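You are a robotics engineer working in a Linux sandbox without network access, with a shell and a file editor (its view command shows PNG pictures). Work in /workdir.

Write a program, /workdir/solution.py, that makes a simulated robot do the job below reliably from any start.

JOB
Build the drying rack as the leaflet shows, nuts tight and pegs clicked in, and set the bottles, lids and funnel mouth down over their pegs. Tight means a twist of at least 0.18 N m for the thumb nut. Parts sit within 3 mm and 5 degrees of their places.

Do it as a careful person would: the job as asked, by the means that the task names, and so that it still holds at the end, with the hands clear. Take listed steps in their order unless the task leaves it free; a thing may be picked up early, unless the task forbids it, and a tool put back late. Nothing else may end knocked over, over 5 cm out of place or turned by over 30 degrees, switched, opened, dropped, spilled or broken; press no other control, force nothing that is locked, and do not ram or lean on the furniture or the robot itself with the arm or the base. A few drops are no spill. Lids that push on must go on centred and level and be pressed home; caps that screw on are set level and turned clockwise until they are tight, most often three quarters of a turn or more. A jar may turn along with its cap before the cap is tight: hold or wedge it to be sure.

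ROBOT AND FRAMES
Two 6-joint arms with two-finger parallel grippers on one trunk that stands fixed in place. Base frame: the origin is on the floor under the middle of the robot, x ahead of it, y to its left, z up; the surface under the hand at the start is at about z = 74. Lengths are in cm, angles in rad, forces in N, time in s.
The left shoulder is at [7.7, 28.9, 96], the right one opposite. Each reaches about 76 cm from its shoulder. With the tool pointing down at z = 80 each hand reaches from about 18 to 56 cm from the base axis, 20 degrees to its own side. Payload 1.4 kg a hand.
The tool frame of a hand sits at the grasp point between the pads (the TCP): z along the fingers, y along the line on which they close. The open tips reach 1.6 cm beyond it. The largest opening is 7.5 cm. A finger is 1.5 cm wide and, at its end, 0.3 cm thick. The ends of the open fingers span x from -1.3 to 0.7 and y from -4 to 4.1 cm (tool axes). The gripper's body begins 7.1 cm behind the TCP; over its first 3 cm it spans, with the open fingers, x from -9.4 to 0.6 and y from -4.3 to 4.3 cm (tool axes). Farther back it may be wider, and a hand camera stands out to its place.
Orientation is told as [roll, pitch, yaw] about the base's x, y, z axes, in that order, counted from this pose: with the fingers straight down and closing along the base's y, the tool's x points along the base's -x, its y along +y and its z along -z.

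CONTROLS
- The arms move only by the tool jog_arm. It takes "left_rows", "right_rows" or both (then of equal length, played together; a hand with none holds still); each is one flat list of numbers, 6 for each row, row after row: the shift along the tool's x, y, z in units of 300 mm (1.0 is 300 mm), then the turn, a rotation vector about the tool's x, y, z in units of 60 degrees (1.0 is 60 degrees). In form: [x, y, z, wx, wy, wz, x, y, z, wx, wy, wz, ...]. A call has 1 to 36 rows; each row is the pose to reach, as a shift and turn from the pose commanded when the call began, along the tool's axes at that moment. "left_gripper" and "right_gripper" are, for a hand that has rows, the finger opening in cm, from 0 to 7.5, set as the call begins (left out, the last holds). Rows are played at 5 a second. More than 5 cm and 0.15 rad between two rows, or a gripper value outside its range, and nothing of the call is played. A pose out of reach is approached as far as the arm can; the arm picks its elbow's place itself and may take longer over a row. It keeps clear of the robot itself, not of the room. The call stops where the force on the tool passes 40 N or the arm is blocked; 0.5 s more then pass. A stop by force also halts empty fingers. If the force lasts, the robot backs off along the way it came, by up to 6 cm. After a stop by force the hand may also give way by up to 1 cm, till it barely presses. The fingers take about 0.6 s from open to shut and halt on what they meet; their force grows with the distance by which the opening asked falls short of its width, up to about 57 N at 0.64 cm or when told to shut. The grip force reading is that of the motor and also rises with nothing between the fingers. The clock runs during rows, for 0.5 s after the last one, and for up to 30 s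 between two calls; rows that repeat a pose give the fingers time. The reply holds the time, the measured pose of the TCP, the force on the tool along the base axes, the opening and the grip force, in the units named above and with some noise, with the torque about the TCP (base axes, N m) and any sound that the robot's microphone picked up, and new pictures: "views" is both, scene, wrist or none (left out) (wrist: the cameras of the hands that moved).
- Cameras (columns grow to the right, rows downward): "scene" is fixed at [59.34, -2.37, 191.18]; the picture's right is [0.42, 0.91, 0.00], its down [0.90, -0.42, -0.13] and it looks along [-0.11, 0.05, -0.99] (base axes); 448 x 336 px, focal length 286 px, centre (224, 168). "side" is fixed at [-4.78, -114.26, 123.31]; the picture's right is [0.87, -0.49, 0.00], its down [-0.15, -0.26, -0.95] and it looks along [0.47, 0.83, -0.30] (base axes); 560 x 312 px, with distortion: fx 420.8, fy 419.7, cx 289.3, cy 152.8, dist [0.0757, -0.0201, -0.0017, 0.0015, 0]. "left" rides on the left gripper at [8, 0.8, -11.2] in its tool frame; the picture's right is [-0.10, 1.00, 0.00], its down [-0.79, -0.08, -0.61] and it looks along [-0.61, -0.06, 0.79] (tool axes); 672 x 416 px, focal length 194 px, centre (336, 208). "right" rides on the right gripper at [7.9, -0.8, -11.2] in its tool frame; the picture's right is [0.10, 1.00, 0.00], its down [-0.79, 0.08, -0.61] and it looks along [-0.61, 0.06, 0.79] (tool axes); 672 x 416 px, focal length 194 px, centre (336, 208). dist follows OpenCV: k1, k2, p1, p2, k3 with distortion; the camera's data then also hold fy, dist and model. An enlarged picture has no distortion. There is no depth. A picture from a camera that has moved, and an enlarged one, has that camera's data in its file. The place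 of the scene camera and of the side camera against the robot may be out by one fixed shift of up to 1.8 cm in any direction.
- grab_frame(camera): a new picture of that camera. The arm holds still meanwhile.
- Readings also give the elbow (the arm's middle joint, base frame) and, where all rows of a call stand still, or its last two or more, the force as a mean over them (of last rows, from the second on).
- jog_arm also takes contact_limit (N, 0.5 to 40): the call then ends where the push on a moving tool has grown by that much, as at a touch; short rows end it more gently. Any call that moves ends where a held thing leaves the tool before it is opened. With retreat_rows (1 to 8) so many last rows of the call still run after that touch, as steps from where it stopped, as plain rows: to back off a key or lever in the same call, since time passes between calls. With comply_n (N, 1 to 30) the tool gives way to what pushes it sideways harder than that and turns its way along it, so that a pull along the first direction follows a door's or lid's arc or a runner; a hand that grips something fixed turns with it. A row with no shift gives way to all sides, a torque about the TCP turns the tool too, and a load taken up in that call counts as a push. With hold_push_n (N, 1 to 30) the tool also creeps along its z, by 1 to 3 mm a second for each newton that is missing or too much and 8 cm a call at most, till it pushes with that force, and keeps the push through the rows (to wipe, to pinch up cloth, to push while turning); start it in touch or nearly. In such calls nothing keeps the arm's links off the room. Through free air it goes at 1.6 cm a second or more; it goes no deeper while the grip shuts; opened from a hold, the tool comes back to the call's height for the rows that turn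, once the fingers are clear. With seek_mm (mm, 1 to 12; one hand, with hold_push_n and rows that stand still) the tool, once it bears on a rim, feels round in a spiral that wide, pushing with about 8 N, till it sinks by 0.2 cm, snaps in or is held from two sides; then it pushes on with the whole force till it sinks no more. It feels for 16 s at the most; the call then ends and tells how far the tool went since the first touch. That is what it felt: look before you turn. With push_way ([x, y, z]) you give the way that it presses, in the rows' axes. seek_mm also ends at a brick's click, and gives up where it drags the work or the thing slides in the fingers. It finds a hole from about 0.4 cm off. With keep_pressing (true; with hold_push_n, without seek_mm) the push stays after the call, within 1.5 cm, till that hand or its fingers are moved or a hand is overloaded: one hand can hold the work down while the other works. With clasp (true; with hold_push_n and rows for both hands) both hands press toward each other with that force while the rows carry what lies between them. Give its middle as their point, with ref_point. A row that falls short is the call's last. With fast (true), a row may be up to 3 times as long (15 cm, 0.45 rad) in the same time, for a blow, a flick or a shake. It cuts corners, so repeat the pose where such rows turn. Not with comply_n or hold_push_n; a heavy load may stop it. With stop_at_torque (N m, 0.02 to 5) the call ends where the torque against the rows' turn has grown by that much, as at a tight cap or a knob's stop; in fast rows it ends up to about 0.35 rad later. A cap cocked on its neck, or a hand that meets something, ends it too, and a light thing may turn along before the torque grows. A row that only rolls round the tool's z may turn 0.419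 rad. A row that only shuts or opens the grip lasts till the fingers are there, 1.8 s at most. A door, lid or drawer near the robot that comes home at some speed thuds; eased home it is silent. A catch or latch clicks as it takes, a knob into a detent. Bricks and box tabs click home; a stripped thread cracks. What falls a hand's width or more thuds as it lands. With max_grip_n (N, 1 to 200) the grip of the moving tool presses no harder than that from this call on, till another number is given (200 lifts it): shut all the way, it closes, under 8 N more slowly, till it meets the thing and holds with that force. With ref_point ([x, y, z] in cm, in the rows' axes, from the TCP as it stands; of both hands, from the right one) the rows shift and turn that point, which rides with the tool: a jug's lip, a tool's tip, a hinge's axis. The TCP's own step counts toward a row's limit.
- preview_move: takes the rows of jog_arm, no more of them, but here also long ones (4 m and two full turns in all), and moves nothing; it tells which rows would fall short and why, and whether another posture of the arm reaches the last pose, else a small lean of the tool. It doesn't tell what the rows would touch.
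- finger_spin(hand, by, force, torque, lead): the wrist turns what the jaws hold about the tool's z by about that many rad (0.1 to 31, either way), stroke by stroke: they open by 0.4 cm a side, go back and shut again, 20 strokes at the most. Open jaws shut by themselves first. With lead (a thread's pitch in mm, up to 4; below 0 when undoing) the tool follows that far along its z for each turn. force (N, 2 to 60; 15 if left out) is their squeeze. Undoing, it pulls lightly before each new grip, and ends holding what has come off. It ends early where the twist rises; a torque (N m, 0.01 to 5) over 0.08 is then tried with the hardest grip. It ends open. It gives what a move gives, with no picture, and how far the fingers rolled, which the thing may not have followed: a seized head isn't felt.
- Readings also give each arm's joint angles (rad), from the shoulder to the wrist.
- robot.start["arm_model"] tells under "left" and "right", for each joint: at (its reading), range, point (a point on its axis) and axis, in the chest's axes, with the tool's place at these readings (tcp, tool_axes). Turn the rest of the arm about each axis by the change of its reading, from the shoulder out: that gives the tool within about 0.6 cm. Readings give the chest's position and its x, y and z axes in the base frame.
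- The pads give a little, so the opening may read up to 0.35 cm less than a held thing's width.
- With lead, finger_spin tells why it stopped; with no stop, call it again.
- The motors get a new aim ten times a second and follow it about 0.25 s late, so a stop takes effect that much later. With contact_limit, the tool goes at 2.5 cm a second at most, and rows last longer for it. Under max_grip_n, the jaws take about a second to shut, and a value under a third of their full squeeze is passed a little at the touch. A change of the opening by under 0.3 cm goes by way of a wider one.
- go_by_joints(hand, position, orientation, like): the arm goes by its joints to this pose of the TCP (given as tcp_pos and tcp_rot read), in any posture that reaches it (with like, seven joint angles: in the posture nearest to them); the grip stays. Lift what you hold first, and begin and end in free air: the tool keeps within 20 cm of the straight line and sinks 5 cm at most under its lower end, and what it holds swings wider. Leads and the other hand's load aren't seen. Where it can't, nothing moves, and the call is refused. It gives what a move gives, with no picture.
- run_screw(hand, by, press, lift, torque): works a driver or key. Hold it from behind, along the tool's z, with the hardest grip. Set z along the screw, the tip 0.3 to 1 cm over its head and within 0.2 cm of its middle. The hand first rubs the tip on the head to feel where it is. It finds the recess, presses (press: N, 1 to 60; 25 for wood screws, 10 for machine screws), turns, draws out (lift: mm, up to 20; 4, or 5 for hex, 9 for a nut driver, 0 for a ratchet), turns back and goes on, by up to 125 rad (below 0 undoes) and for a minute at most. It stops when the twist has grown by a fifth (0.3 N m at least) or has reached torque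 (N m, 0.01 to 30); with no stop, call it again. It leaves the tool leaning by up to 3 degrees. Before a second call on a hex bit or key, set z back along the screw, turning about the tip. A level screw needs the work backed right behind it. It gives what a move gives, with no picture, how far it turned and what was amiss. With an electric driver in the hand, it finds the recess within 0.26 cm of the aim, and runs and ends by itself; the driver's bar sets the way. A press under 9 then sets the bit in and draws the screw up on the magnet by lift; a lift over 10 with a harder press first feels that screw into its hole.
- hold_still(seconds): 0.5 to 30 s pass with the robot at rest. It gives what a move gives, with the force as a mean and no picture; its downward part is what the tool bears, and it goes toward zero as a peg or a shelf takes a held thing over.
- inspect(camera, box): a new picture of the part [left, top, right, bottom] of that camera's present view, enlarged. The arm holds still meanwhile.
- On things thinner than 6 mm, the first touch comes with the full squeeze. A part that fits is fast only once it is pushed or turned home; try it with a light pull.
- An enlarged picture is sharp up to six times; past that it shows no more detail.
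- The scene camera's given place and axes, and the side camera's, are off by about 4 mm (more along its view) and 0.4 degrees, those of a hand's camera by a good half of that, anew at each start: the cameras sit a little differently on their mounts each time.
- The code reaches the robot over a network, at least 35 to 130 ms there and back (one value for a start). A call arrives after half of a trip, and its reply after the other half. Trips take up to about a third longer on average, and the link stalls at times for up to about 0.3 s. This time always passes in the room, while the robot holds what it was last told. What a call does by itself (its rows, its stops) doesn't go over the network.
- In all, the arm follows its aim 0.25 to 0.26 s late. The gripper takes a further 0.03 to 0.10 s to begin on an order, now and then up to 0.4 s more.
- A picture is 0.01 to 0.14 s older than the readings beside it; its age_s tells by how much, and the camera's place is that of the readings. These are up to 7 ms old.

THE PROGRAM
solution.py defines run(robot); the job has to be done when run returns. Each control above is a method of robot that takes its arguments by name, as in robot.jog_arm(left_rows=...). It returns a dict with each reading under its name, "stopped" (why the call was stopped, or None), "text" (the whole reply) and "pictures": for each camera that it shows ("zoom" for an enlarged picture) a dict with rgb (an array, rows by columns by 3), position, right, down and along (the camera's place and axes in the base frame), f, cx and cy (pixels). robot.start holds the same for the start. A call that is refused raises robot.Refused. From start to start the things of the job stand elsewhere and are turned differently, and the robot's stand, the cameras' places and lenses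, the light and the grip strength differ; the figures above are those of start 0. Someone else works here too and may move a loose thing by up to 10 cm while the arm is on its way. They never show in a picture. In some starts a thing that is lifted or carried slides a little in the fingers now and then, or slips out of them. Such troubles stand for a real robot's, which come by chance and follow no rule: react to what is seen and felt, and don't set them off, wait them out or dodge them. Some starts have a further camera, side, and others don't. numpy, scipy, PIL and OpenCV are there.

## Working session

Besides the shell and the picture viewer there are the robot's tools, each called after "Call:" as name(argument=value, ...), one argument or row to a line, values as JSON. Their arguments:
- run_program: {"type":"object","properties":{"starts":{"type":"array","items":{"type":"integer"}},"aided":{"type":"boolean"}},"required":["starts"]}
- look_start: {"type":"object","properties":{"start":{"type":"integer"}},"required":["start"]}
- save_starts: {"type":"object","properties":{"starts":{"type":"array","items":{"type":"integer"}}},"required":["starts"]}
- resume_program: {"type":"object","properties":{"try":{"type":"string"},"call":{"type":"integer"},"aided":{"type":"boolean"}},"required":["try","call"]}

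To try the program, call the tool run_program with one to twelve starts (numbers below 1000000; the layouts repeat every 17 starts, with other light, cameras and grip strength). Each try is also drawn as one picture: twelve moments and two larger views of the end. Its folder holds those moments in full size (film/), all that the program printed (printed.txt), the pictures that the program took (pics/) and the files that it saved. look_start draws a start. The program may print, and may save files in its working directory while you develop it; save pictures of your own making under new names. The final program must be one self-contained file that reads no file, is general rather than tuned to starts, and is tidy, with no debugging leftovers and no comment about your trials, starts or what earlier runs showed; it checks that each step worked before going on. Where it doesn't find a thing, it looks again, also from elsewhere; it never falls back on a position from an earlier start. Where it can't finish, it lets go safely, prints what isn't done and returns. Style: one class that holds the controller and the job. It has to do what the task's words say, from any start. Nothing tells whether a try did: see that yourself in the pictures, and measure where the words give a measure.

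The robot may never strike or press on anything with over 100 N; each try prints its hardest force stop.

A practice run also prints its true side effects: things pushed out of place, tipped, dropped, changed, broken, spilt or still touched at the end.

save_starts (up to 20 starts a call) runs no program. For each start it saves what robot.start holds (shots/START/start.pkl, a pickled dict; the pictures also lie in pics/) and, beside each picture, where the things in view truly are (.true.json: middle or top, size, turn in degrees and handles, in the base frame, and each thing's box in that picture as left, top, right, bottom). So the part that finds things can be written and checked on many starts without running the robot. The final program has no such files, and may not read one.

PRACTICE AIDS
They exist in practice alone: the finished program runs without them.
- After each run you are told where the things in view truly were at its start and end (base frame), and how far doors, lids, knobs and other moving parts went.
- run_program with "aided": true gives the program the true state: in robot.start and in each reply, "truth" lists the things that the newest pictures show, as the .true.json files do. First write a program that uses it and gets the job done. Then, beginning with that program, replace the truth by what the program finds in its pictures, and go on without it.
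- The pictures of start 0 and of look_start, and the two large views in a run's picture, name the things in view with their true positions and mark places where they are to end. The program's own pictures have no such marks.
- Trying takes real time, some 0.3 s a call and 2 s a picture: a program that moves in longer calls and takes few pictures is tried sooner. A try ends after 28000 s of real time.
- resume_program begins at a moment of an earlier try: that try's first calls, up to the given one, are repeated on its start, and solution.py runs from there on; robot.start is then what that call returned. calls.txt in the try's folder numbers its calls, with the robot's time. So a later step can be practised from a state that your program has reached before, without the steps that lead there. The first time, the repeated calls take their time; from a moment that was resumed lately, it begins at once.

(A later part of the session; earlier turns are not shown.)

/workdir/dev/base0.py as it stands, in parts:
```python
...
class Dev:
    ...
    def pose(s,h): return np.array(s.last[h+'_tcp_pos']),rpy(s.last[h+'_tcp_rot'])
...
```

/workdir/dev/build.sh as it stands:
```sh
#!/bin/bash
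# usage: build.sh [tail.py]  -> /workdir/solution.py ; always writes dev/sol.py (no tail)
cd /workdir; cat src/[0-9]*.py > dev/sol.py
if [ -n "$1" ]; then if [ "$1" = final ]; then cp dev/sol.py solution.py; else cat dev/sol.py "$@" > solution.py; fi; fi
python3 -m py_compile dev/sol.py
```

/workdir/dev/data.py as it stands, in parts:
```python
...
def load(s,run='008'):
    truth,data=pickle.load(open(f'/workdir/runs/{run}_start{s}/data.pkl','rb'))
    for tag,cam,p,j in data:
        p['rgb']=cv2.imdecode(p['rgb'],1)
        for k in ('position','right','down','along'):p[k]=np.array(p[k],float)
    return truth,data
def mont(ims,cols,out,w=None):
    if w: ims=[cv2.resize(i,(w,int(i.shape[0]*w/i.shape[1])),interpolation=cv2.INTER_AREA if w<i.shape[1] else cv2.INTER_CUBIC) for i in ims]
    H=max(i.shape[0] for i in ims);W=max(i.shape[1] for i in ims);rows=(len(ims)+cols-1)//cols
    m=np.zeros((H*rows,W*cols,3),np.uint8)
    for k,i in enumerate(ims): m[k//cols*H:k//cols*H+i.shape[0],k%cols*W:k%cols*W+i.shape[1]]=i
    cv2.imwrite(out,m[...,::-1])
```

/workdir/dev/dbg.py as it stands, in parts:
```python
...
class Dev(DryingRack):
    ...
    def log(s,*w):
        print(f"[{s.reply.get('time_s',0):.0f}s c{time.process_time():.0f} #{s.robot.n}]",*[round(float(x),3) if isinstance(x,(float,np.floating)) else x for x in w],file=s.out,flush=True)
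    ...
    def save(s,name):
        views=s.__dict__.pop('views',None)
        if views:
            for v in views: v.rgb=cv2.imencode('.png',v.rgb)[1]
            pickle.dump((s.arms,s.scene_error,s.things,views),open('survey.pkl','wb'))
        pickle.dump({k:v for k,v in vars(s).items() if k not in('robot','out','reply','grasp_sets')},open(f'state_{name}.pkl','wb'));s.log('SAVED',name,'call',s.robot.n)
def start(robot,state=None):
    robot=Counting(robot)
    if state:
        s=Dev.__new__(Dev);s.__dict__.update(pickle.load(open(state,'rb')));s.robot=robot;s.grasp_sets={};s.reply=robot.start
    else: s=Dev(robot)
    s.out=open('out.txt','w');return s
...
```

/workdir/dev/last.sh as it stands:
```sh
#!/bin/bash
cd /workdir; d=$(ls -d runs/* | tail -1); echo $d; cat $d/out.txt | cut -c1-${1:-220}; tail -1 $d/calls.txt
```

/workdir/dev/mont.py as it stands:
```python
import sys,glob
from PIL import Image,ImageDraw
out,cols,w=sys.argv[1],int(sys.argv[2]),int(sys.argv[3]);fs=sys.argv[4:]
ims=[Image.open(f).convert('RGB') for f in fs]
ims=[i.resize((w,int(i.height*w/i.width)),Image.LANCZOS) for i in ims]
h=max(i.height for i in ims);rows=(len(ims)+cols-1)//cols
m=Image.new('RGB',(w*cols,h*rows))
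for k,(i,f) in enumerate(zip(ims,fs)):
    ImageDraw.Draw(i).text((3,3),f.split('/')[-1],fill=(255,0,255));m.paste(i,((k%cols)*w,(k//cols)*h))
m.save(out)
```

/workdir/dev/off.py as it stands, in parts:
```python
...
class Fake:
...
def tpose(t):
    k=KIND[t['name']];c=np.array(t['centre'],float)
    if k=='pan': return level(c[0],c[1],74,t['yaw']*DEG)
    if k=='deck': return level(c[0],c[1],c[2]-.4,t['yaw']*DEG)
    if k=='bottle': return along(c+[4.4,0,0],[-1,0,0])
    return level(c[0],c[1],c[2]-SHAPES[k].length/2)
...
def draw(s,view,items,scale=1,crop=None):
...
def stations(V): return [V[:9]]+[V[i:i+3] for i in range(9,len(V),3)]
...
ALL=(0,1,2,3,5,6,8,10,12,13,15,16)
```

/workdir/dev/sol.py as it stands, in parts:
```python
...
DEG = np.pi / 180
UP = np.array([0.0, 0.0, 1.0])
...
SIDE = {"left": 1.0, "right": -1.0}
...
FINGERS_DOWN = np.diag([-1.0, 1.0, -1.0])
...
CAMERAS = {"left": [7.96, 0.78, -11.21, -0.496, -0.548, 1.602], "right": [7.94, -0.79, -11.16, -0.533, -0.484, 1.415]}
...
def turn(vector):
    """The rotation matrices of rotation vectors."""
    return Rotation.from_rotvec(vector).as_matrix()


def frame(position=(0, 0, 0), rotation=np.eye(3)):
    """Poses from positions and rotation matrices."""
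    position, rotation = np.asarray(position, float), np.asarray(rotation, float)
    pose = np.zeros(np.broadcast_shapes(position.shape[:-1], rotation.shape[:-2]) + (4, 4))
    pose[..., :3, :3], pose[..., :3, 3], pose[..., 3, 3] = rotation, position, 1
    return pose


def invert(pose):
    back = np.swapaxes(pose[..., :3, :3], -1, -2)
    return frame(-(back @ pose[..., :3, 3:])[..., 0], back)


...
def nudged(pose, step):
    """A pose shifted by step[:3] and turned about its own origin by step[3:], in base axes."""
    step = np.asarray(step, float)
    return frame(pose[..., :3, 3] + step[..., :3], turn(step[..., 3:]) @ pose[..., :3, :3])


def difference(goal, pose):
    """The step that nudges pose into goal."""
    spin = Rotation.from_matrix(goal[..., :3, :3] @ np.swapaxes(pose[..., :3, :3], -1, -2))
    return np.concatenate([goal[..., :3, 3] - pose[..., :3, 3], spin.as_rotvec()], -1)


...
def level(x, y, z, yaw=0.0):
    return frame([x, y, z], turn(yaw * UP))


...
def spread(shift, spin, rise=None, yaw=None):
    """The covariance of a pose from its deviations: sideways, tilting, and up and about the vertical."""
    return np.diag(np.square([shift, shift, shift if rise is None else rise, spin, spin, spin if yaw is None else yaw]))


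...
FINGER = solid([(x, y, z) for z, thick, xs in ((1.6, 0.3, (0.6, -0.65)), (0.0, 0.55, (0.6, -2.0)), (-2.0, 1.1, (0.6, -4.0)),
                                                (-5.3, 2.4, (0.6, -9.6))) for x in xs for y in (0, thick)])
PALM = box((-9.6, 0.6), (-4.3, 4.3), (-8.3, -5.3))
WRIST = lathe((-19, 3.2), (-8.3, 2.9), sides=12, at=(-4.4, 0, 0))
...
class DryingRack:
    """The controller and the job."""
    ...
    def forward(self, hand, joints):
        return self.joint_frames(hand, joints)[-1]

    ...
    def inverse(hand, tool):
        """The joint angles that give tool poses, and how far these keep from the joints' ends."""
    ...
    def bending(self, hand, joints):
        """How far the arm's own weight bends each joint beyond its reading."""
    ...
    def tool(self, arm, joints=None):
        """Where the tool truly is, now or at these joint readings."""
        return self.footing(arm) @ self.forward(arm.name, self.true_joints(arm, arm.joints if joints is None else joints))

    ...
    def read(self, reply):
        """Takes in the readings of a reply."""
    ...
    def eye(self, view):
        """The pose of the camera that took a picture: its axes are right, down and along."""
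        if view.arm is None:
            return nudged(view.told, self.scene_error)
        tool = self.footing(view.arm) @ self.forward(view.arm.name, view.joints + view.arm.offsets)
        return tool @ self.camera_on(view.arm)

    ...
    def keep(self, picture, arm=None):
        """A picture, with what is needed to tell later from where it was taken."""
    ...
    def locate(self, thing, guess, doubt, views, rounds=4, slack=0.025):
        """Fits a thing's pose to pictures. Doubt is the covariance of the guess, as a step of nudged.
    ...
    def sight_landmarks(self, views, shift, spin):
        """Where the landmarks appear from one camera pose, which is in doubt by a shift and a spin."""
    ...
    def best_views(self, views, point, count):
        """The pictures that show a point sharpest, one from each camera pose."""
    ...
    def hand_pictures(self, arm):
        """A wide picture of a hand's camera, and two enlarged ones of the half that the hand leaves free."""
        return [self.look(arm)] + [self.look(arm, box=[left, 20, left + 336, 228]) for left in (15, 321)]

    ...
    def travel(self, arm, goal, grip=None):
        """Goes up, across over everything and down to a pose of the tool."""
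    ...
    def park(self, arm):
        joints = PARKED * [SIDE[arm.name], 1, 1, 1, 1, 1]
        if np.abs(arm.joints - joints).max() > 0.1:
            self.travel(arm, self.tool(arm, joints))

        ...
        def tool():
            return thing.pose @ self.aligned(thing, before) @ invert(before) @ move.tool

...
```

Call:
resume_program(
  try="009_start13",
  call=98,
)

```text
start 13: the program ran to its end; ended at 110 s after 3 calls; force stops 0; side effects: none; picture: runs/019_start13/film.png
truly, at the start (base frame, cm): drip pan middle [43.6, -3.0, 76.0], turned -90.0 degrees; peg deck middle [41.2, 24.7, 76.2], turned -2.0 degrees; wide-mouth bottle middle [30.3, -28.1, 76.7], turned 90.0 degrees; deep lid middle [43.0, 35.7, 75.9], turned -16.0 degrees; wide-mouth bottle middle [30.3, -35.7, 76.7], turned 90.0 degrees; deep lid middle [61.4, 49.0, 75.3], turned -71.0 degrees; wide-mouth bottle middle [30.3, -43.3, 76.7], turned 90.0 degrees; deep lid middle [29.5, 6.0, 75.3], turned 129.0 degrees; small funnel middle [55.1, 36.2, 77.9], turned -95.0 degrees; thumb nut middle [51.6, -45.8, 75.4], turned 138.0 degrees; thumb nut middle [56.6, -17.0, 74.8], turned -91.0 degrees; long peg middle [57.6, -33.4, 78.0], turned 42.0 degrees; long peg middle [22.1, -12.4, 77.4], turned -97.0 degrees; long peg middle [20.3, -38.3, 77.4], turned 174.0 degrees; long peg middle [40.2, -52.8, 77.4], turned -103.0 degrees; short peg middle [51.0, -35.0, 76.2], turned -97.0 degrees
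truly, at the end (base frame, cm): drip pan middle [43.6, -3.0, 76.0], turned -90.0 degrees; peg deck middle [43.7, -3.0, 77.2], turned -90.0 degrees; wide-mouth bottle middle [30.3, -28.1, 76.7], turned 90.0 degrees; deep lid middle [43.0, 35.7, 75.9], turned -16.0 degrees; wide-mouth bottle middle [30.3, -35.7, 76.7], turned 90.0 degrees; deep lid middle [61.4, 49.0, 75.3], turned -71.0 degrees; wide-mouth bottle middle [30.3, -43.3, 76.7], turned 90.0 degrees; deep lid middle [29.5, 6.0, 75.3], turned 129.0 degrees; small funnel middle [55.1, 36.2, 77.9], turned -95.0 degrees; thumb nut middle [51.6, -45.8, 75.4], turned 138.0 degrees; thumb nut middle [56.6, -17.0, 74.8], turned -91.0 degrees; long peg middle [57.6, -33.4, 78.0], turned 42.0 degrees; long peg middle [22.1, -12.4, 77.4], turned -97.0 degrees; long peg middle [20.3, -38.3, 77.4], turned 174.0 degrees; long peg middle [40.2, -52.8, 77.4], turned -103.0 degrees; short peg middle [51.0, -35.0, 76.2], turned -97.0 degrees
```

```bash
cd /workdir; dev/last.sh; d=$(ls -d runs/* | tail -1); python3 dev/mont.py /tmp/m.jpg 2 672 $d/dbg/*.jpg
```

```text
runs/019_start13
[101s c1 #0] [ 44.23 -17.22  76.79]
[101s c1 #0] right 2.054 True [[ 0.    0.   -1.  ]
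 [-0.05  0.    2.35]] [[  0.11  -0.13  -0.98]
 [ 52.25 -45.87  76.63]]
[101s c1 #0] travel left 1 2.0
[107s c1 #1] travel right 1 2.0
[110s c1 #3]   (11) examine nut score 0.05 66 moved [ 0.13 -0.07 -0.06 -0.81 -0.72  0.06]
[110s c1 #3] pick False
Traceback (most recent call last):
  File "solution.py", line 1226, in run
    try: s=begin(robot);steps(s)
                        ~~~~~^^^
  File "solution.py", line 1239, in steps
    end=s.stances(arm,'nut',raised(goal,1.2),s.relief(nut),1.0,Record(tools=invert(nut.grip)[None],widths=np.array([move.width])))
                                                                                   ^^^^^^^^
AttributeError: 'types.SimpleNamespace' object has no attribute 'grip'
[110s c1 #3] END
101 110.2 s inspect
```

View /tmp/m.jpg

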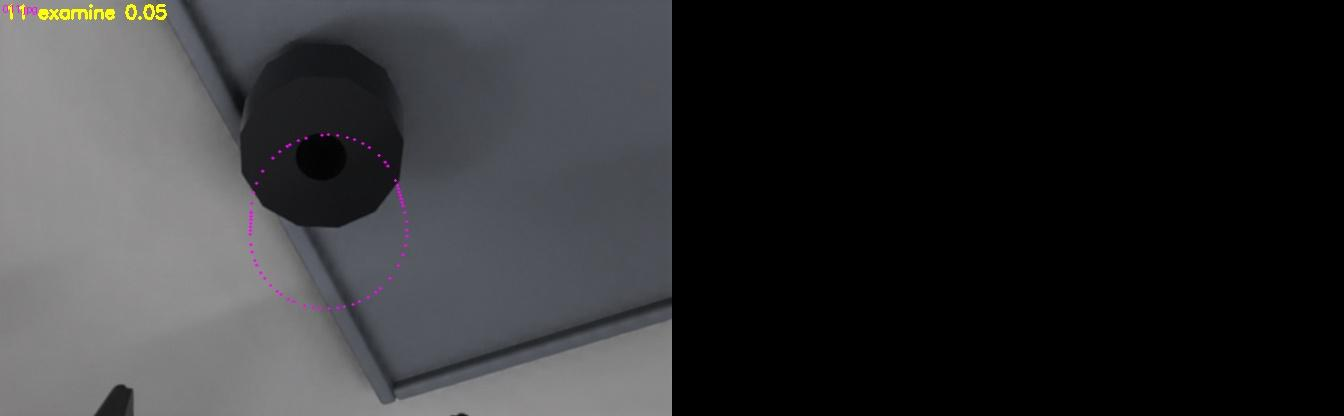

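```bash
cd /workdir; cat >> dev/off.py <<'E'
def dbg(path):
    d=pickle.load(open('/workdir/runs/'+path+'.pkl','rb'));s=DryingRack(Fake(0))
    v=Record(**d['view']);v.rgb=cv2.imdecode(d['rgb'],1);v.arm=d['arm'] and s.arms[d['arm']]
    v.hands=list(zip([FINGER,FINGER,PALM,WRIST]*2,d['hands']))
    s.things=[Record(kind=k,pose=p) for k,p in d['things']];t=Record(kind=d['kind'],pose=d['guess']);s.things.append(t)
    return s,t,v,d
def state(path):
    s=DryingRack(Fake(0));s.__dict__.update(pickle.load(open('/workdir/runs/'+path,'rb')));return s
def survey(run):
    s=state(run+'/state_survey.pkl');s.arms,s.scene_error,s.things,V=pickle.load(open('/workdir/runs/'+run+'/survey.pkl','rb'))
    s.pan=s.things[1]
    for v in V: v.rgb=cv2.imdecode(v.rgb,1)
    return s,V
DryingRack.log=lambda s,*a:None
DryingRack.show=lambda s,*a:None
E
cat > /tmp/a.py <<'E'
from off import *
s,t,v,d=dbg('019_start13/dbg/011')
print(t.pose[:3,3],v.eye[:3,3])
f=s.locate(t,level(*t.pose[:2,3],74.62),spread(.9,.01,.02),[v],7);print(f.score,f.pose[:3,3],f.pose[:3,2])
ims=[draw(s,v,[(t,f.pose)],crop=220)]
s,V=survey('009_start13');n=[t for t in s.things if t.kind=='nut'][1]
for w in s.best_views(V,n.pose[:3,3],7):
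    g=s.locate(n,level(*n.pose[:2,3],74.62),spread(.7,.01,.02),[w],6);print(w.arm and w.arm.name,w.eye[:3,3],round(g.score,2),g.pose[:3,3])
    ims.append(draw(s,w,[(n,n.pose)],3,crop=220))
data.mont(ims,4,'/tmp/m.jpg',220)
E
dev/py /tmp/a.py
```

```text
[ 52.56 -46.2   74.33] [ 43.99 -41.59  90.72]
0.2879483190120225 [ 50.88 -45.54  74.62] [0. 0. 1.]
right [ 32.4  -39.14 100.95] 0.5 [ 52.23 -45.86  74.61]
right [ 29.2  -34.45 101.23] 0.55 [ 52.32 -45.99  74.61]
None [ 11.34  -9.56 194.59] 0.84 [ 52.35 -46.02  74.62]
right [ 27.5  -26.68 101.15] 0.47 [ 52.39 -45.98  74.61]
right [ 17.49 -22.24 106.88] 0.54 [ 52.19 -45.9   74.61]
right [ 22.42  -9.45 102.3 ] 0.67 [ 52.59 -46.18  74.61]
left [ 29.59  20.38 100.96] 0.62 [ 52.53 -46.32  74.62]
```

View /tmp/m.jpg

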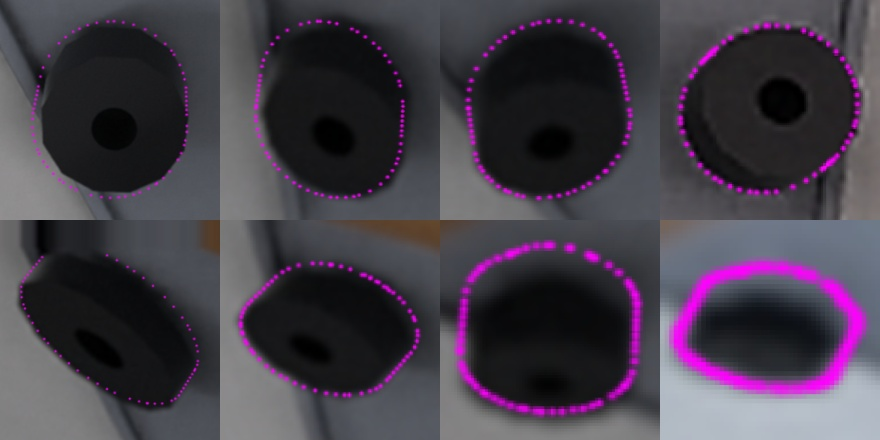

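```bash
cd /workdir; cat > /tmp/a.py <<'E'
from off import *
s,t,v,d=dbg('019_start13/dbg/011')
S,V=survey('009_start13');a=S.arms['right']
def chk(v,name):
    q=v.joints-S.bending(name,v.joints)
    nom=S.forward(name,q)@nudged(np.eye(4),CAMERAS[name])
    print(np.degrees(q),difference(v.told,nom)*[1,1,1,57,57,57],'true-told',difference(v.eye,v.told)*[1,1,1,57,57,57])
chk(v,'right')
for w in V[9::3]:
    if w.arm.name=='right':chk(w,'right')
print(a.offsets*57,a.base*[1,1,1,57,57,57],a.mount*[1,1,1,57,57,57])
E
dev/py /tmp/a.py
```

```text
[-18.63  65.88 -48.3   66.38  -4.73  13.28] [ 0.01  0.18 -0.01  0.02 -0.26  0.06] true-told [-0.92 -0.35 -0.15 -1.99 -4.86  1.58]
[-37.54   8.15  13.33  69.05   1.28 -27.01] [-0.02  0.09 -0.01  0.09  0.04  0.16] true-told [-1.2  -1.05 -0.07 -3.6  -4.76  1.52]
[-17.81   5.75  17.91  43.89 -11.48  24.84] [-0.06  0.14  0.01 -0.02 -0.11  0.12] true-told [-0.64 -0.37  0.31 -2.17 -4.82  1.33]
[-12.5   15.02   7.87  42.8    5.03 -10.97] [-0.05  0.14  0.02  0.03 -0.1   0.22] true-told [-0.56 -0.6   0.32 -2.   -5.26  1.19]
[ -3.54   9.04   9.99  64.69  13.8  -67.73] [-0.06  0.13  0.02  0.01 -0.05  0.09] true-told [-0.08 -0.59  0.87 -0.97 -6.1   1.51]
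[13.01  2.34 22.16 40.98  2.9  -6.32] [-0.14  0.17 -0.01  0.09 -0.04  0.07] true-told [-0.37 -0.02  0.34  0.13 -5.75  1.36]
[ 27.77   0.5   22.24  60.97 -18.84  71.92] [-0.15  0.17 -0.    0.1  -0.07  0.13] true-told [-0.76  0.97  0.53  1.78 -5.13  1.49]
[25.15 -0.61 19.96 70.91 -0.36 10.21] [-0.03  0.01  0.01  0.05  0.01 -0.18] true-told [-1.    0.35 -0.25  1.89 -5.71  1.9 ]
[ 0.26  0.1  -2.16 -3.97 -0.34 -1.44] [-1.81  0.12  0.04 -0.    0.05  0.  ] [ 0.49  0.03 -0.09 -0.07  0.03 -0.02]
```

```bash
cd /workdir; cat > /tmp/a.py <<'E'
from off import *
s=DryingRack(Fake(0));E={}
for st in ALL:
    se,A,things=pickle.load(open(f'/workdir/dev/cal/{st}.pkl','rb'));truth,_=data.load(st,'008');T={t['name']:t for t in truth}
    fix=tpose(T['drip pan'])@invert(things[0].pose)
    for a,x in zip(s.arms.values(),A):
        a.offsets,a.base,a.mount=x
        print(st,a.name,np.degrees(a.offsets),a.base[:3],a.mount[:3],difference(tpose(T['drip pan']),things[0].pose)[:3]) if st<6 else 0
        for p in itertools.product((25,33,41,49),(0,15,30),(80,92)):
            t=frame([p[0],p[1]*SIDE[a.name],p[2]],FINGERS_DOWN);q,room=s.inverse(a.name,t)
            if room>0: E.setdefault(p,[]).append(((fix@s.tool(a,q))[:3,3]-t[:3,3])*[1,SIDE[a.name],1])
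for p,e in E.items(): print(p,np.mean(e,0),np.std(e,0))
E
dev/py /tmp/a.py
```

```text
0 left [ 0.33  0.08 -0.46 -0.35 -2.26  3.98] [ 0.03 -0.03 -0.14] [0.07 0.16 0.11] [-0.06  0.1  -0.02]
0 right [ 0.6   0.29 -0.53 -1.26 -2.14  2.66] [-0.48  0.05  0.28] [-0.06 -0.01  0.42] [-0.06  0.1  -0.02]
1 left [-0.2  -0.49 -0.08 -0.95 -0.83 -3.88] [-0.2   0.28 -0.15] [-0.06  0.08  0.18] [-0.02  0.23  0.01]
1 right [ 0.31  0.31 -0.02  1.86 -0.9  -0.31] [ 0.95 -0.23  0.07] [0.05 0.01 0.21] [-0.02  0.23  0.01]
2 left [ 0.99  0.27 -0.07  1.29 -2.27  2.1 ] [ 1.15 -0.03 -0.03] [ 0.02 -0.09  0.02] [-0.48 -0.11 -0.02]
2 right [-0.29  0.31 -1.11 -4.52  1.58  1.8 ] [-1.59 -0.08 -0.08] [-0.09 -0.18  0.42] [-0.48 -0.11 -0.02]
3 left [-0.73  0.45 -0.82 -0.77  2.29  0.5 ] [-0.47 -0.1   0.29] [-0.13 -0.19 -0.06] [-0.   -0.16  0.01]
3 right [ 0.54  0.01  0.73 -1.13 -0.46  0.28] [-0.08 -0.04  0.22] [-0.05 -0.04  0.25] [-0.   -0.16  0.01]
5 left [-1.01  0.46  0.34  2.29  3.14  1.01] [ 0.2  -0.04 -0.02] [-0.27  0.08  0.13] [ 1.04 -0.34 -0.01]
5 right [0.17 0.44 0.14 3.21 0.62 2.9 ] [ 0.6  -0.07  0.27] [ 0.22 -0.24 -0.2 ] [ 1.04 -0.34 -0.01]
(25, 0, 80) [ 0.07  0.08 -0.06] [0.35 0.93 0.18]
(25, 0, 92) [-0.05 -0.03 -0.08] [0.41 0.85 0.2 ]
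(25, 15, 80) [ 0.13 -0.01  0.15] [0.16 0.68 0.12]
(25, 15, 92) [-0.02 -0.06  0.12] [0.19 0.62 0.14]
(25, 30, 80) [ 0.2  -0.05  0.23] [0.22 0.17 0.1 ]
(25, 30, 92) [ 0.04 -0.07  0.2 ] [0.09 0.18 0.12]
(33, 0, 80) [ 0.04  0.08 -0.05] [0.24 0.8  0.18]
(33, 0, 92) [-0.04 -0.04 -0.07] [0.31 0.73 0.19]
(33, 15, 80) [ 0.09 -0.    0.16] [0.13 0.54 0.11]
(33, 15, 92) [-0.01 -0.06  0.13] [0.13 0.5  0.13]
(33, 30, 80) [ 0.15 -0.05  0.24] [0.2  0.12 0.09]
(33, 30, 92) [ 0.03 -0.07  0.21] [0.09 0.12 0.11]
(41, 0, 80) [ 0.01  0.08 -0.08] [0.19 0.68 0.19]
(41, 15, 80) [0.04 0.   0.13] [0.11 0.44 0.13]
(41, 15, 92) [-0.01 -0.07  0.11] [0.1  0.4  0.14]
(41, 30, 80) [ 0.09 -0.06  0.21] [0.17 0.08 0.1 ]
(41, 30, 92) [ 0.02 -0.07  0.19] [0.07 0.08 0.12]
(49, 15, 80) [0.01 0.   0.06] [0.08 0.37 0.15]
(49, 30, 80) [ 0.04 -0.06  0.15] [0.13 0.08 0.13]
(49, 30, 92) [ 0.03 -0.08  0.14] [0.06 0.08 0.14]
```

```bash
cd /workdir; cat > /tmp/a.py <<'E'
from off import *
A=[x for st in ALL for x in pickle.load(open(f'/workdir/dev/cal/{st}.pkl','rb'))[1]]
for k,f in((0,57.3),(1,np.array([1,1,1,57,57,57])),(2,np.array([1,1,1,57,57,57]))): print(np.mean([a[k]*f for a in A],0),np.std([a[k]*f for a in A],0))
print(pickle.load(open(f'/workdir/dev/cal/13.pkl','rb'))[1][1][0]*57)
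s,V=survey('009_start13')
St=stations(V);S=[]
for st in St:
    x=s.sight_landmarks(st,*((.3,.4*DEG) if st[0].arm else (.3,.003)));S+=x
    for o in x:
        d=difference(o.view.eye@o.seen,o.thing.pose);print(o.view.arm and o.view.arm.name,o.thing.kind,d*[1,1,1,57,57,57],np.linalg.norm(o.weight@d).round(1))
E
dev/py /tmp/a.py
```

```text
[ 0.03  0.25 -0.35 -0.22 -0.03  0.39] [0.47 0.24 0.61 1.88 1.61 2.21]
[-0.06 -0.    0.06  0.03 -0.1   0.  ] [0.84 0.18 0.15 0.2  0.23 0.  ]
[ 0.04 -0.05  0.13 -0.02  0.01  0.01] [0.18 0.14 0.18 0.1  0.09 0.03]
[ 0.33 -0.05 -1.86 -4.27 -0.52 -1.42]
None pan [ 0.08  0.05 -0.11  0.01 -0.03  0.04] 2.0
None deck [-0.02 -0.02  0.01  0.01  0.01 -0.01] 0.6
None block [-0.01 -0.02 -0.01 -0.05  0.    0.02] 0.9
left pan [-0.09  0.04 -0.08  0.18 -0.12 -0.11] 1.2
left deck [ 0.08  0.02  0.08 -0.1  -0.04 -0.02] 1.3
left block [ 0.11 -0.17 -0.12  0.08  0.05  0.02] 0.4
left deck [-0.02  0.04  0.03  0.15  0.19  0.12] 1.1
left pan [-0.18  0.18  0.1   0.29 -0.04  0.15] 2.7
left deck [-0.04 -0.08 -0.01 -0.26 -0.04 -0.07] 1.5
left pan [-0.01  0.07  0.22 -0.03 -0.05  0.05] 1.8
left deck [ 0.1  -0.09  0.06 -0.59 -0.06  0.04] 2.7
left pan [-0.    0.05 -0.07  0.12 -0.    0.  ] 1.0
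left deck [-0.06  0.02  0.06  0.04  0.23  0.09] 1.3
left block [ 0.07 -0.12 -0.08  0.06  0.01  0.03] 0.9
left pan [-0.06 -0.05  0.1  -0.09 -0.03  0.01] 0.7
left deck [ 0.11  0.02 -0.    0.03 -0.27 -0.01] 1.8
left deck [-0.05  0.03 -0.11 -0.12 -0.28 -0.11] 2.1
left block [-0.03 -0.21 -0.09 -0.07  0.15 -0.02] 0.9
right block [ 0.13 -0.09  0.04  0.   -0.02  0.01] 1.7
right block [-0.04 -0.01  0.    0.11  0.16  0.01] 0.7
right pan [ 0.08 -0.06 -0.09 -0.03  0.04 -0.15] 1.0
right block [-0.07  0.09 -0.02  0.11  0.04 -0.03] 1.8
right pan [-0.08 -0.27  0.17 -0.06 -0.07 -0.01] 1.8
right block [0.06 0.08 0.03 0.01 0.02 0.06] 1.5
right pan [ 0.07 -0.2  -0.15 -0.27 -0.01 -0.08] 2.8
right deck [ 0.02 -0.03 -0.03 -0.3  -0.05 -0.13] 1.5
right block [-0.    0.01  0.01 -0.05  0.07 -0.03] 0.4
right pan [-0.01 -0.08  0.11  0.06 -0.01 -0.03] 1.7
right block [ 0.14 -0.03 -0.02 -0.14 -0.   -0.06] 1.3
right pan [-0.18 -0.09 -0.05  0.01  0.12  0.  ] 1.5
right deck [-0.13  0.29  0.04 -0.05 -0.15  0.03] 2.4
right block [-0.01 -0.01 -0.16 -0.08  0.11 -0.1 ] 1.5
```

```bash
cd /workdir; cat > /tmp/a.py <<'E'
from off import *
s,V=survey('009_start13');St=stations(V);S=[]
for st in St: S+=s.sight_landmarks(st,*((.3,.4*DEG) if st[0].arm else (.3,.003)))
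s2,t,v,d=dbg('019_start13/dbg/011');v.arm=s.arms['right']
f=s2.locate(t,level(50.88,-45.54,74.62),spread(.3,.03,.5),[v],7);seen=invert(v.eye)@f.pose;print(f.score,f.pose[:3,3],f.pose[:3,2])
pickle.dump((seen,v.joints),open('/tmp/seen.pkl','wb'))
tr=[x for x in s2.things if x.kind=='tray'][1]
g=s2.locate(Record(kind='tray',pose=None),tr.pose,spread(1,.001,.01,.01),[v],6)
cv2.imwrite('/tmp/m.jpg',draw(s2,v,[(t,f.pose),(tr,tr.pose)])[...,::-1])
a=s.arms['right']
for q in ([0,50,-35,75,0,0],[0,10,10,70,0,0],[-18.63,65.88,-48.3,66.38,-4.73,13.28]):
    q=np.radians(q);print(difference(s.tool(a,q),s.forward('right',q))*[1,1,1,57,57,57])
E
dev/py /tmp/a.py
```

```text
0.6590187175919062 [ 51.3  -45.66  73.75] [ 0.01 -0.01  1.  ]
[ 0.62  0.24  0.6  -0.4  -5.79  1.83]
[ 0.67  0.12  0.67 -0.41 -6.02  1.83]
[ 0.55 -0.43  0.79 -2.02 -5.1   1.77]
```

View /tmp/m.jpg

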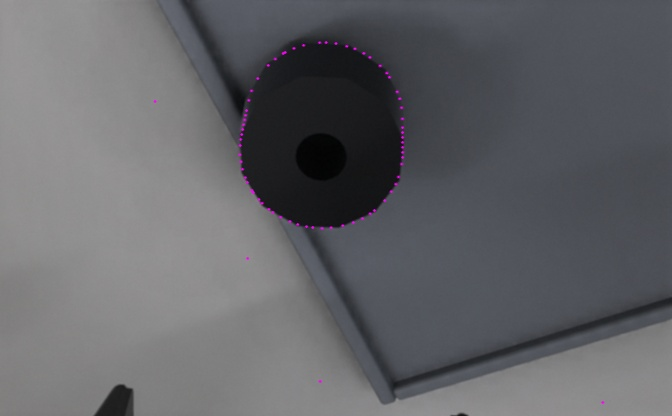

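```bash
cd /workdir; cat > dev/t_b.py <<'E'
def begin(robot): return start(robot,'/workdir/runs/009_start13/state_deck.pkl')
D=[1,1,1,57,57,57]
def steps(s):
    s.park(s.arms['left']);a=s.arms['right'];G=[]
    for r,z,az,tilt,roll in ((48,84,-19,10,13),(48,90,-19,10,13),(40,86,-19,10,13),(32,86,-19,10,13),(45,86,-5,0,0),(36,86,-5,0,0),(45,86,5,0,70),(45,86,-20,0,-70),(54,86,5,25,90),(45,86,30,0,0),(35,86,30,0,0),(50,86,30,15,-60),(44,94,0,0,0)):
        t=frame([6+r*np.cos(az*DEG),-30+r*np.sin(az*DEG),z],turn(az*DEG*UP)@turn([0,-tilt*DEG,0])@FINGERS_DOWN@turn(roll*DEG*UP))
        q,room=s.inverse('right',t)
        if room<.03: s.log('skip',r,z);continue
        s.travel(a,s.tool(a,q),.3);g=s.hand_pictures(a);G.append(g)
        for o in s.sight_landmarks(g,1.0,2*DEG): s.log(np.degrees(a.joints),o.thing.kind,difference(o.view.eye@o.seen,o.thing.pose)*D)
    s.views=sum(G,[]);s.save('x')
E
dev/build.sh dev/dbg.py dev/t_b.py; grep -A12 'thumb nut' shots/13/pics/000_scene.true.json | head -30
```

```text
{"time_s": 0.0, "things": [{"name": "drip pan", "centre": [43.6, -3.0, 76.0], "size": [34.0, 15.6, 4.0], "yaw": -90.0, "tilt": 0, "foot_top_z": [74.0, 78.0], "box": [180, 105, 282, 170]}, {"name": "peg deck", "centre": [41.2, 24.7, 76.2], "size": [31.6, 12.8, 3.2], "yaw": -2.0, "tilt": 0, "foot_top_z": [74.6, 77.8], "box": [114, 78, 172, 180]}, {"name": "wide-mouth bottle", "centre": [30.3, -28.1, 76.7], "size": [4.2, 4.2, 8.8], "yaw": 90.0, "tilt": 90, "foot_top_z": [74.4, 79.0], "box": [290, 178, 307, 207]}, {"name": "deep lid", "centre": [43.0, 35.7, 75.9], "size": [3.6, 3.6, 2.7], "yaw": -16.0, "tilt": 0, "foot_top_z": [74.6, 77.3], "box": [102, 109, 115, 122]}, {"name": "wide-mouth bottle", "centre": [30.3, -35.7, 76.7], "size": [4.2, 4.2, 8.8], "yaw": 90.0, "tilt":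 90, "foot_top_z": [74.4, 79.0]}, {"name": "deep lid", "centre": [61.4, 49.0, 75.3], "size": [3.6, 3.6, 2.7], "yaw": -71.0, "tilt": 0, "foot_top_z": [74.0, 76.7], "box": [78, 51, 91, 64]}, {"name": "wide-mouth bottle", "centre": [30.3, -43.3, 76.7], "size": [4.2, 4.2, 8.8], "yaw": 90.0, "tilt": 90, "foot_top_z": [74.4, 79.0], "box": [343, 188, 356, 218]}, {"name": "deep lid", "centre": [29.5, 6.0, 75.3], "size": [3.6, 3.6, 2.7], "yaw": 129.0, "tilt": 0, "foot_top_z": [74.0, 76.7], "box": [183, 168, 195, 181]}, {"name": "small funnel", "centre": [55.1, 36.2, 77.9], "size": [5.6, 5.3, 6.6], "yaw": -95.0, "tilt": 0, "foot_top_z": [74.6, 81.2], "box": [109, 72, 126, 91]}, {"name": "thumb nut", "centre": [51.6, -45.8, 75.4], "size": [2.8, 2.8, 1.6], "yaw": 138.0, "tilt": 0, "foot_top_z": [74.6, 76.2], "box": [359, 134, 369, 144]}, {"name": "thumb nut", "centre": [56.6, -17.0, 74.8], "size": [2.8, 2.8, 1.6], "yaw": -91.0, "tilt": 0, "foot_top_z": [74.0, 75.6], "box": [273, 103, 281, 113]}, {"name": "long peg", "centre": [57.6, -33.4, 78.0], "size": [1.9, 1.9, 6.9], "yaw": 42.0, "tilt": 0, "foot_top_z": [74.6, 81.5], "box": [325, 107, 334, 117]}, {"name": "long peg", "centre": [22.1, -12.4, 77.4], "size": [1.9, 1.9, 6.9], "yaw": -97.0, "tilt": 0, "foot_top_z": [74.0, 80.9], "box": [240, 206, 246, 213]}, {"name": "long peg", "centre": [20.3, -38.3, 77.4], "size": [1.9, 1.9, 6.9], "yaw": 174.0, "tilt": 0, "foot_top_z": [74.0, 80.9]}, {"name": "long peg", "centre": [40.2, -52.8, 77.4], "size": [1.9, 1.9, 6.9], "yaw": -103.0, "tilt": 0, "foot_top_z": [74.0, 80.9], "box": [378, 174, 390, 181]}, {"name": "short peg", "centre": [51.0, -35.0, 76.2], "size": [1.9, 1.9, 3.3], "yaw": -97.0, "tilt": 0, "foot_top_z": [74.6, 77.9]}]}
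```

Call:
resume_program(
  try="009_start13",
  call=98,
)

```text
start 13: the program ran to its end; ended at 144 s after 49 calls; force stops 0; side effects: none; picture: runs/020_start13/film.png
truly, at the start (base frame, cm): drip pan middle [43.6, -3.0, 76.0], turned -90.0 degrees; peg deck middle [41.2, 24.7, 76.2], turned -2.0 degrees; wide-mouth bottle middle [30.3, -28.1, 76.7], turned 90.0 degrees; deep lid middle [43.0, 35.7, 75.9], turned -16.0 degrees; wide-mouth bottle middle [30.3, -35.7, 76.7], turned 90.0 degrees; deep lid middle [61.4, 49.0, 75.3], turned -71.0 degrees; wide-mouth bottle middle [30.3, -43.3, 76.7], turned 90.0 degrees; deep lid middle [29.5, 6.0, 75.3], turned 129.0 degrees; small funnel middle [55.1, 36.2, 77.9], turned -95.0 degrees; thumb nut middle [51.6, -45.8, 75.4], turned 138.0 degrees; thumb nut middle [56.6, -17.0, 74.8], turned -91.0 degrees; long peg middle [57.6, -33.4, 78.0], turned 42.0 degrees; long peg middle [22.1, -12.4, 77.4], turned -97.0 degrees; long peg middle [20.3, -38.3, 77.4], turned 174.0 degrees; long peg middle [40.2, -52.8, 77.4], turned -103.0 degrees; short peg middle [51.0, -35.0, 76.2], turned -97.0 degrees
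truly, at the end (base frame, cm): drip pan middle [43.6, -3.0, 76.0], turned -90.0 degrees; peg deck middle [43.7, -3.0, 77.2], turned -90.0 degrees; wide-mouth bottle middle [30.3, -28.1, 76.7], turned 90.0 degrees; deep lid middle [43.0, 35.7, 75.9], turned -16.0 degrees; wide-mouth bottle middle [30.3, -35.7, 76.7], turned 90.0 degrees; deep lid middle [61.4, 49.0, 75.3], turned -71.0 degrees; wide-mouth bottle middle [30.3, -43.3, 76.7], turned 90.0 degrees; deep lid middle [29.5, 6.0, 75.3], turned 129.0 degrees; small funnel middle [55.1, 36.2, 77.9], turned -95.0 degrees; thumb nut middle [51.6, -45.8, 75.4], turned 138.0 degrees; thumb nut middle [56.6, -17.0, 74.8], turned -91.0 degrees; long peg middle [57.6, -33.4, 78.0], turned 42.0 degrees; long peg middle [22.1, -12.4, 77.4], turned -97.0 degrees; long peg middle [20.3, -38.3, 77.4], turned 174.0 degrees; long peg middle [40.2, -52.8, 77.4], turned -103.0 degrees; short peg middle [51.0, -35.0, 76.2], turned -97.0 degrees
```

```bash
cd /workdir; dev/last.sh | grep -v travel
```

```text
runs/020_start13
[110s c1 #5] [-20.36  53.03 -32.68  58.23   0.88  11.73] block [ 0.1   0.01  0.08  0.26  0.05 -0.05]
[111s c1 #9] [-20.41  52.38 -43.17  71.01  -0.03  11.91] block [ 0.11  0.    0.2   0.08  0.37 -0.03]
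[113s c1 #13] [-20.46  33.07  -0.78  48.22   0.06  11.75] block [ 0.75 -0.29  0.39 -0.28 -0.89 -0.1 ]
[115s c2 #17] [-20.52  16.1   22.46  40.49   0.05  11.36] block [ 0.18 -0.03  0.05  0.03  0.18 -0.06]
[118s c2 #21] [ -5.24  56.68 -43.69  77.12   0.17  -0.03] deck [-2.07 -0.02 -0.56 -0.15  1.96 -0.17]
[118s c2 #21] [ -5.24  56.68 -43.69  77.12   0.17  -0.03] block [-2.25  0.21 -0.81  0.35  3.46 -0.09]
[120s c3 #25] [-4.92 33.62  1.15 55.51 -0.12 -0.11] deck [ 1.49 -0.24  0.72 -0.2  -1.98  0.  ]
[120s c3 #25] [-4.92 33.62  1.15 55.51 -0.12 -0.11] block [ 1.44 -0.14  0.76 -0.29 -1.61 -0.04]
[123s c3 #29] [ -0.45  48.37 -27.88  69.09   0.32  64.87] block [ 0.08  0.36  0.03 -0.03  0.19 -0.15]
[128s c3 #33] [-14.91  47.91 -25.24  66.88  -0.53 -64.59] block [ 0.11 -0.28  0.07 -0.18 -0.1  -0.03]
[133s c4 #37] [ -0.36  43.4  -12.52  34.45   2.76  84.7 ] block [0.29 0.43 0.   0.14 0.16 0.02]
[138s c4 #41] [ 29.86  56.85 -42.85  75.88  -0.29   0.13] pan [-0.14 -0.06  0.15 -0.12 -0.21  0.06]
[138s c4 #41] [ 29.86  56.85 -42.85  75.88  -0.29   0.13] deck [ 0.02 -0.01  0.14  0.01 -0.38  0.12]
[140s c5 #45] [29.87 31.49  2.41 56.22  0.11 -0.21] pan [-0.71  0.08  0.76  0.4   0.96  0.  ]
[140s c5 #45] [29.87 31.49  2.41 56.22  0.11 -0.21] block [ 0.    0.13 -0.21  0.1  -0.01 -0.13]
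[144s c5 #49] [ 34.36  46.53 -23.14  51.2   -1.34 -55.1 ] pan [ 0.23 -0.17  0.17 -0.52 -0.16  0.09]
[144s c5 #49] [ 34.36  46.53 -23.14  51.2   -1.34 -55.1 ] deck [ 0.32 -0.07  0.12 -0.34  0.6   0.11]
[144s c5 #49] skip 44 94
[144s c5 #49] SAVED x call 49
[144s c5 #49] END
147 143.8 s inspect
```

```bash
cd /workdir; cat > /tmp/a.py <<'E'
from off import *
s=state('020_start13/state_x.pkl');s.arms,s.scene_error,s.things,V=pickle.load(open('/workdir/runs/020_start13/survey.pkl','rb'))
for v in V: v.rgb=cv2.imdecode(v.rgb,1)
D=[1,1,1,57,57,57]
for i in (0,2,4,5,9,10):
    for v in V[3*i:3*i+3]:
        q=v.joints-s.bending('right',v.joints);nom=s.forward('right',q)@nudged(np.eye(4),CAMERAS['right'])
        out=[]
        for o in s.sight_landmarks([v],1.0,2*DEG):
            out+=[o.thing.kind,difference(o.thing.pose@invert(o.seen),v.eye)[[0,2,4]]*[1,1,57]]
        print(i,'told-nom',difference(v.told,nom)[[0,2,4]]*[1,1,57],*out)
E
dev/py /tmp/a.py; sed -n '118,128p' runs/020_start13/calls.txt
```

```text
0 told-nom [-0.04 -0.02 -0.13] block [-0.12 -0.05 -0.07]
0 told-nom [-0.04 -0.02 -0.12]
0 told-nom [-0.04 -0.02 -0.12]
2 told-nom [-0.17 -0.05  0.16] block [-0.5  -0.25  0.78]
2 told-nom [-0.38 -0.17  0.63]
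2 told-nom [-0.43 -0.22  0.79] block [-0.37 -0.2   1.11]
4 told-nom [-0.03  0.01 -0.42] deck [ 1.45  0.4  -1.94] block [ 0.87  0.75 -3.48]
4 told-nom [ 0.07  0.11 -0.82] block [ 1.16  0.72 -2.8 ]
4 told-nom [ 0.16  0.15 -1.22] deck [ 1.27  0.53 -2.31] block [ 1.08  0.75 -2.96]
5 told-nom [-0.2  -0.01  0.26] deck [-0.93 -0.3   1.88] block [-0.98 -0.41  1.44]
5 told-nom [-0.34 -0.09  0.65] block [-0.78 -0.27  1.99]
5 told-nom [-0.51 -0.18  1.04] deck [-0.78 -0.42  2.08] block [-0.75 -0.24  2.09]
9 told-nom [-0.12 -0.   -0.03] pan [ 0.16 -0.08  0.1 ] deck [ 0.17 -0.12  0.57]
9 told-nom [-0.1  -0.   -0.02] deck [ 0.12 -0.05  0.47]
9 told-nom [-0.11  0.01 -0.02] deck [-0.07 -0.16 -0.08]
10 told-nom [-0.12  0.04 -0.08] block [-0.08  0.17 -0.  ]
10 told-nom [-0.13  0.06 -0.11] deck [-0.06 -0.11 -0.17] block [-0.01  0.17  0.04]
10 told-nom [-0.12  0.05 -0.11] deck [-0.57 -0.41 -1.65]
118 117.7 s inspect
119 117.8 s inspect
120 119.7 s jog_arm
121 119.7 s grab_frame
122 119.8 s inspect
123 119.9 s inspect
124 123.0 s jog_arm
125 123.1 s grab_frame
126 123.1 s inspect
127 123.2 s inspect
128 127.7 s jog_arm
```

```bash
cd /workdir; cat > dev/t_b.py <<'E'
def begin(robot): return start(robot,'/workdir/runs/009_start13/state_deck.pkl')
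D=[1,1,1,57,57,57]
def steps(s):
    s.park(s.arms['left']);a=s.arms['right'];G=[]
    for n,(r,z,az,tilt,roll) in enumerate(((32,86,-19,10,13),(45,86,-5,0,0),(36,86,-5,0,0))):
        t=frame([6+r*np.cos(az*DEG),-30+r*np.sin(az*DEG),z],turn(az*DEG*UP)@turn([0,-tilt*DEG,0])@FINGERS_DOWN@turn(roll*DEG*UP))
        q,room=s.inverse('right',t)
        s.travel(a,s.tool(a,q),.3)
        if not n: continue
        s.log('cmd',np.degrees(a.command),'q',np.degrees(a.joints),s.reply['right_joint angles'],a.force)
        P=[]
        for w in (0,0,.02,.03,.05,.07,.1,.13,.25,.5,1,2):
            time.sleep(w);r=s.robot.grab_frame(camera='right');P.append((r['pictures']['right'],r.get('time_s'),s.keep(r['pictures']['right'],a)))
        for p,t,v in P:
            nom=s.forward('right',a.joints)@nudged(np.eye(4),CAMERAS['right']);out=[]
            for o in s.sight_landmarks([v],1.0,2*DEG): out+=[o.thing.kind,difference(o.thing.pose@invert(o.seen),v.eye)[[0,2,4]]*[1,1,57]]
            s.log(t,p['age_s'],'told-nom',difference(v.told,nom)[[0,2,4]]*[1,1,57],*out)
        s.read(s.robot.hold_still(seconds=.5));s.log('q',np.degrees(a.joints),s.reply['right_joint angles'],a.force)
E
dev/build.sh dev/dbg.py dev/t_b.py
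```

```text
(no output)
```

Call:
resume_program(
  try="009_start13",
  call=98,
)

```text
start 13: the program ran to its end; ended at 130 s after 30 calls; force stops 0; side effects: none; picture: runs/021_start13/film.png
truly, at the start (base frame, cm): drip pan middle [43.6, -3.0, 76.0], turned -90.0 degrees; peg deck middle [41.2, 24.7, 76.2], turned -2.0 degrees; wide-mouth bottle middle [30.3, -28.1, 76.7], turned 90.0 degrees; deep lid middle [43.0, 35.7, 75.9], turned -16.0 degrees; wide-mouth bottle middle [30.3, -35.7, 76.7], turned 90.0 degrees; deep lid middle [61.4, 49.0, 75.3], turned -71.0 degrees; wide-mouth bottle middle [30.3, -43.3, 76.7], turned 90.0 degrees; deep lid middle [29.5, 6.0, 75.3], turned 129.0 degrees; small funnel middle [55.1, 36.2, 77.9], turned -95.0 degrees; thumb nut middle [51.6, -45.8, 75.4], turned 138.0 degrees; thumb nut middle [56.6, -17.0, 74.8], turned -91.0 degrees; long peg middle [57.6, -33.4, 78.0], turned 42.0 degrees; long peg middle [22.1, -12.4, 77.4], turned -97.0 degrees; long peg middle [20.3, -38.3, 77.4], turned 174.0 degrees; long peg middle [40.2, -52.8, 77.4], turned -103.0 degrees; short peg middle [51.0, -35.0, 76.2], turned -97.0 degrees
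truly, at the end (base frame, cm): drip pan middle [43.6, -3.0, 76.0], turned -90.0 degrees; peg deck middle [43.7, -3.0, 77.2], turned -90.0 degrees; wide-mouth bottle middle [30.3, -28.1, 76.7], turned 90.0 degrees; deep lid middle [43.0, 35.7, 75.9], turned -16.0 degrees; wide-mouth bottle middle [30.3, -35.7, 76.7], turned 90.0 degrees; deep lid middle [61.4, 49.0, 75.3], turned -71.0 degrees; wide-mouth bottle middle [30.3, -43.3, 76.7], turned 90.0 degrees; deep lid middle [29.5, 6.0, 75.3], turned 129.0 degrees; small funnel middle [55.1, 36.2, 77.9], turned -95.0 degrees; thumb nut middle [51.6, -45.8, 75.4], turned 138.0 degrees; thumb nut middle [56.6, -17.0, 74.8], turned -91.0 degrees; long peg middle [57.6, -33.4, 78.0], turned 42.0 degrees; long peg middle [22.1, -12.4, 77.4], turned -97.0 degrees; long peg middle [20.3, -38.3, 77.4], turned 174.0 degrees; long peg middle [40.2, -52.8, 77.4], turned -103.0 degrees; short peg middle [51.0, -35.0, 76.2], turned -97.0 degrees
```

```bash
cd /workdir; dev/last.sh | grep -v travel | cut -d']' -f2-
```

```text
runs/021_start13
 cmd [ -4.99  57.9  -42.95  75.62  -1.04  -0.33] q [ -5.22  56.88 -43.25  76.09  -0.75   0.28] [-0.091, 0.993, 0.0, 0.817, 1.328, 1.583, 0.003] [-0.9 -0.4  2.1]
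 None 0.05 told-nom [-0.01  0.09 -0.44] deck [ 1.46  0.4  -1.48] block [ 0.75  0.72 -3.37]
 None 0.03 told-nom [ 0.08  0.15 -0.84] deck [ 1.49  0.4  -1.4 ] block [ 0.79  0.71 -3.28]
 None 0.054 told-nom [ 0.11  0.17 -0.95] deck [ 1.42  0.38 -1.28] block [ 0.75  0.64 -3.11]
 None 0.054 told-nom [ 0.09  0.15 -0.86] block [ 0.6   0.47 -2.5 ]
 None 0.051 told-nom [ 0.09  0.15 -0.85] deck [ 0.72 -0.12 -0.78] block [ 0.48  0.26 -1.44]
 None 0.048 told-nom [ 0.05  0.1  -0.68] deck [ 0.45 -0.29 -0.21] block [ 0.16  0.08 -0.95]
 None 0.052 told-nom [ 0.    0.04 -0.44] deck [ 0.23 -0.48  0.13] block [-0.01 -0.05 -0.47]
 None 0.03 told-nom [-0.01  0.04 -0.44] deck [ 0.23 -0.47  0.13] block [-0.01 -0.05 -0.45]
 None 0.051 told-nom [-0.01  0.03 -0.43] deck [ 0.21 -0.52  0.1 ] block [-0.   -0.05 -0.43]
 None 0.023 told-nom [-0.01  0.03 -0.42] deck [ 0.22 -0.49  0.13] block [-0.03 -0.06 -0.47]
 None 0.03 told-nom [-0.01  0.02 -0.4 ] deck [ 0.21 -0.59  0.11] block [-0.03 -0.07 -0.45]
 None 0.041 told-nom [-0.02  0.   -0.35] deck [ 0.23 -0.55  0.25] block [-0.02 -0.08 -0.37]
 q [ -5.2   56.89 -43.3   75.9   -0.69   0.18] [-0.091, 0.993, 0.0, 0.813, 1.325, 1.583, 0.003] [0.5 0.  2.6]
 cmd [-4.93 33.06  0.1  56.4   0.46 -0.61] q [-5.18 33.78  0.71 56.2  -0.12 -0.31] [-0.091, 0.59, 0.0, 1.583, 0.981, 1.573, -0.003] [ 4.  -1.1 -1.4]
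 None 0.036 told-nom [-0.19 -0.04  0.21] deck [-0.86 -0.33  1.66] block [-0.95 -0.42  1.18]
 None 0.04 told-nom [-0.33 -0.13  0.63] deck [-0.85 -0.32  1.69] block [-0.94 -0.42  1.2 ]
 None 0.04 told-nom [-0.49 -0.22  1.11] deck [-0.85 -0.32  1.66] block [-0.92 -0.41  1.22]
 None 0.03 told-nom [-0.5  -0.22  1.12] deck [-0.72 -0.26  1.42] block [-0.74 -0.32  1.08]
 None 0.038 told-nom [-0.34 -0.13  0.6 ] deck [-0.45 -0.14  0.8 ] block [-0.5  -0.21  0.39]
 None 0.031 told-nom [-0.34 -0.13  0.59] deck [-0.4  -0.12  0.76] block [-0.49 -0.19  0.29]
 None 0.025 told-nom [-0.34 -0.13  0.58] deck [-0.39 -0.1   0.78] block [-0.49 -0.19  0.29]
 None 0.046 told-nom [-0.33 -0.13  0.58] deck [-0.41 -0.11  0.74] block [-0.48 -0.18  0.3 ]
 None 0.034 told-nom [-0.34 -0.11  0.54] deck [-0.41 -0.11  0.69] block [-0.47 -0.17  0.28]
 None 0.036 told-nom [-0.33 -0.11  0.52] deck [-0.4  -0.11  0.66] block [-0.45 -0.15  0.32]
 None 0.054 told-nom [-0.32 -0.1   0.49] deck [-0.4  -0.1   0.62] block [-0.44 -0.15  0.29]
 None 0.051 told-nom [-0.3  -0.09  0.43] deck [-0.36 -0.1   0.58] block [-0.42 -0.14  0.23]
 q [-5.13 33.73  1.16 56.2  -0.   -0.26] [-0.089, 0.588, 0.0, 1.592, 0.981, 1.573, -0.005] [-1.3 -0.9 -2.3]
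 END
128 129.8 s hold_still
```

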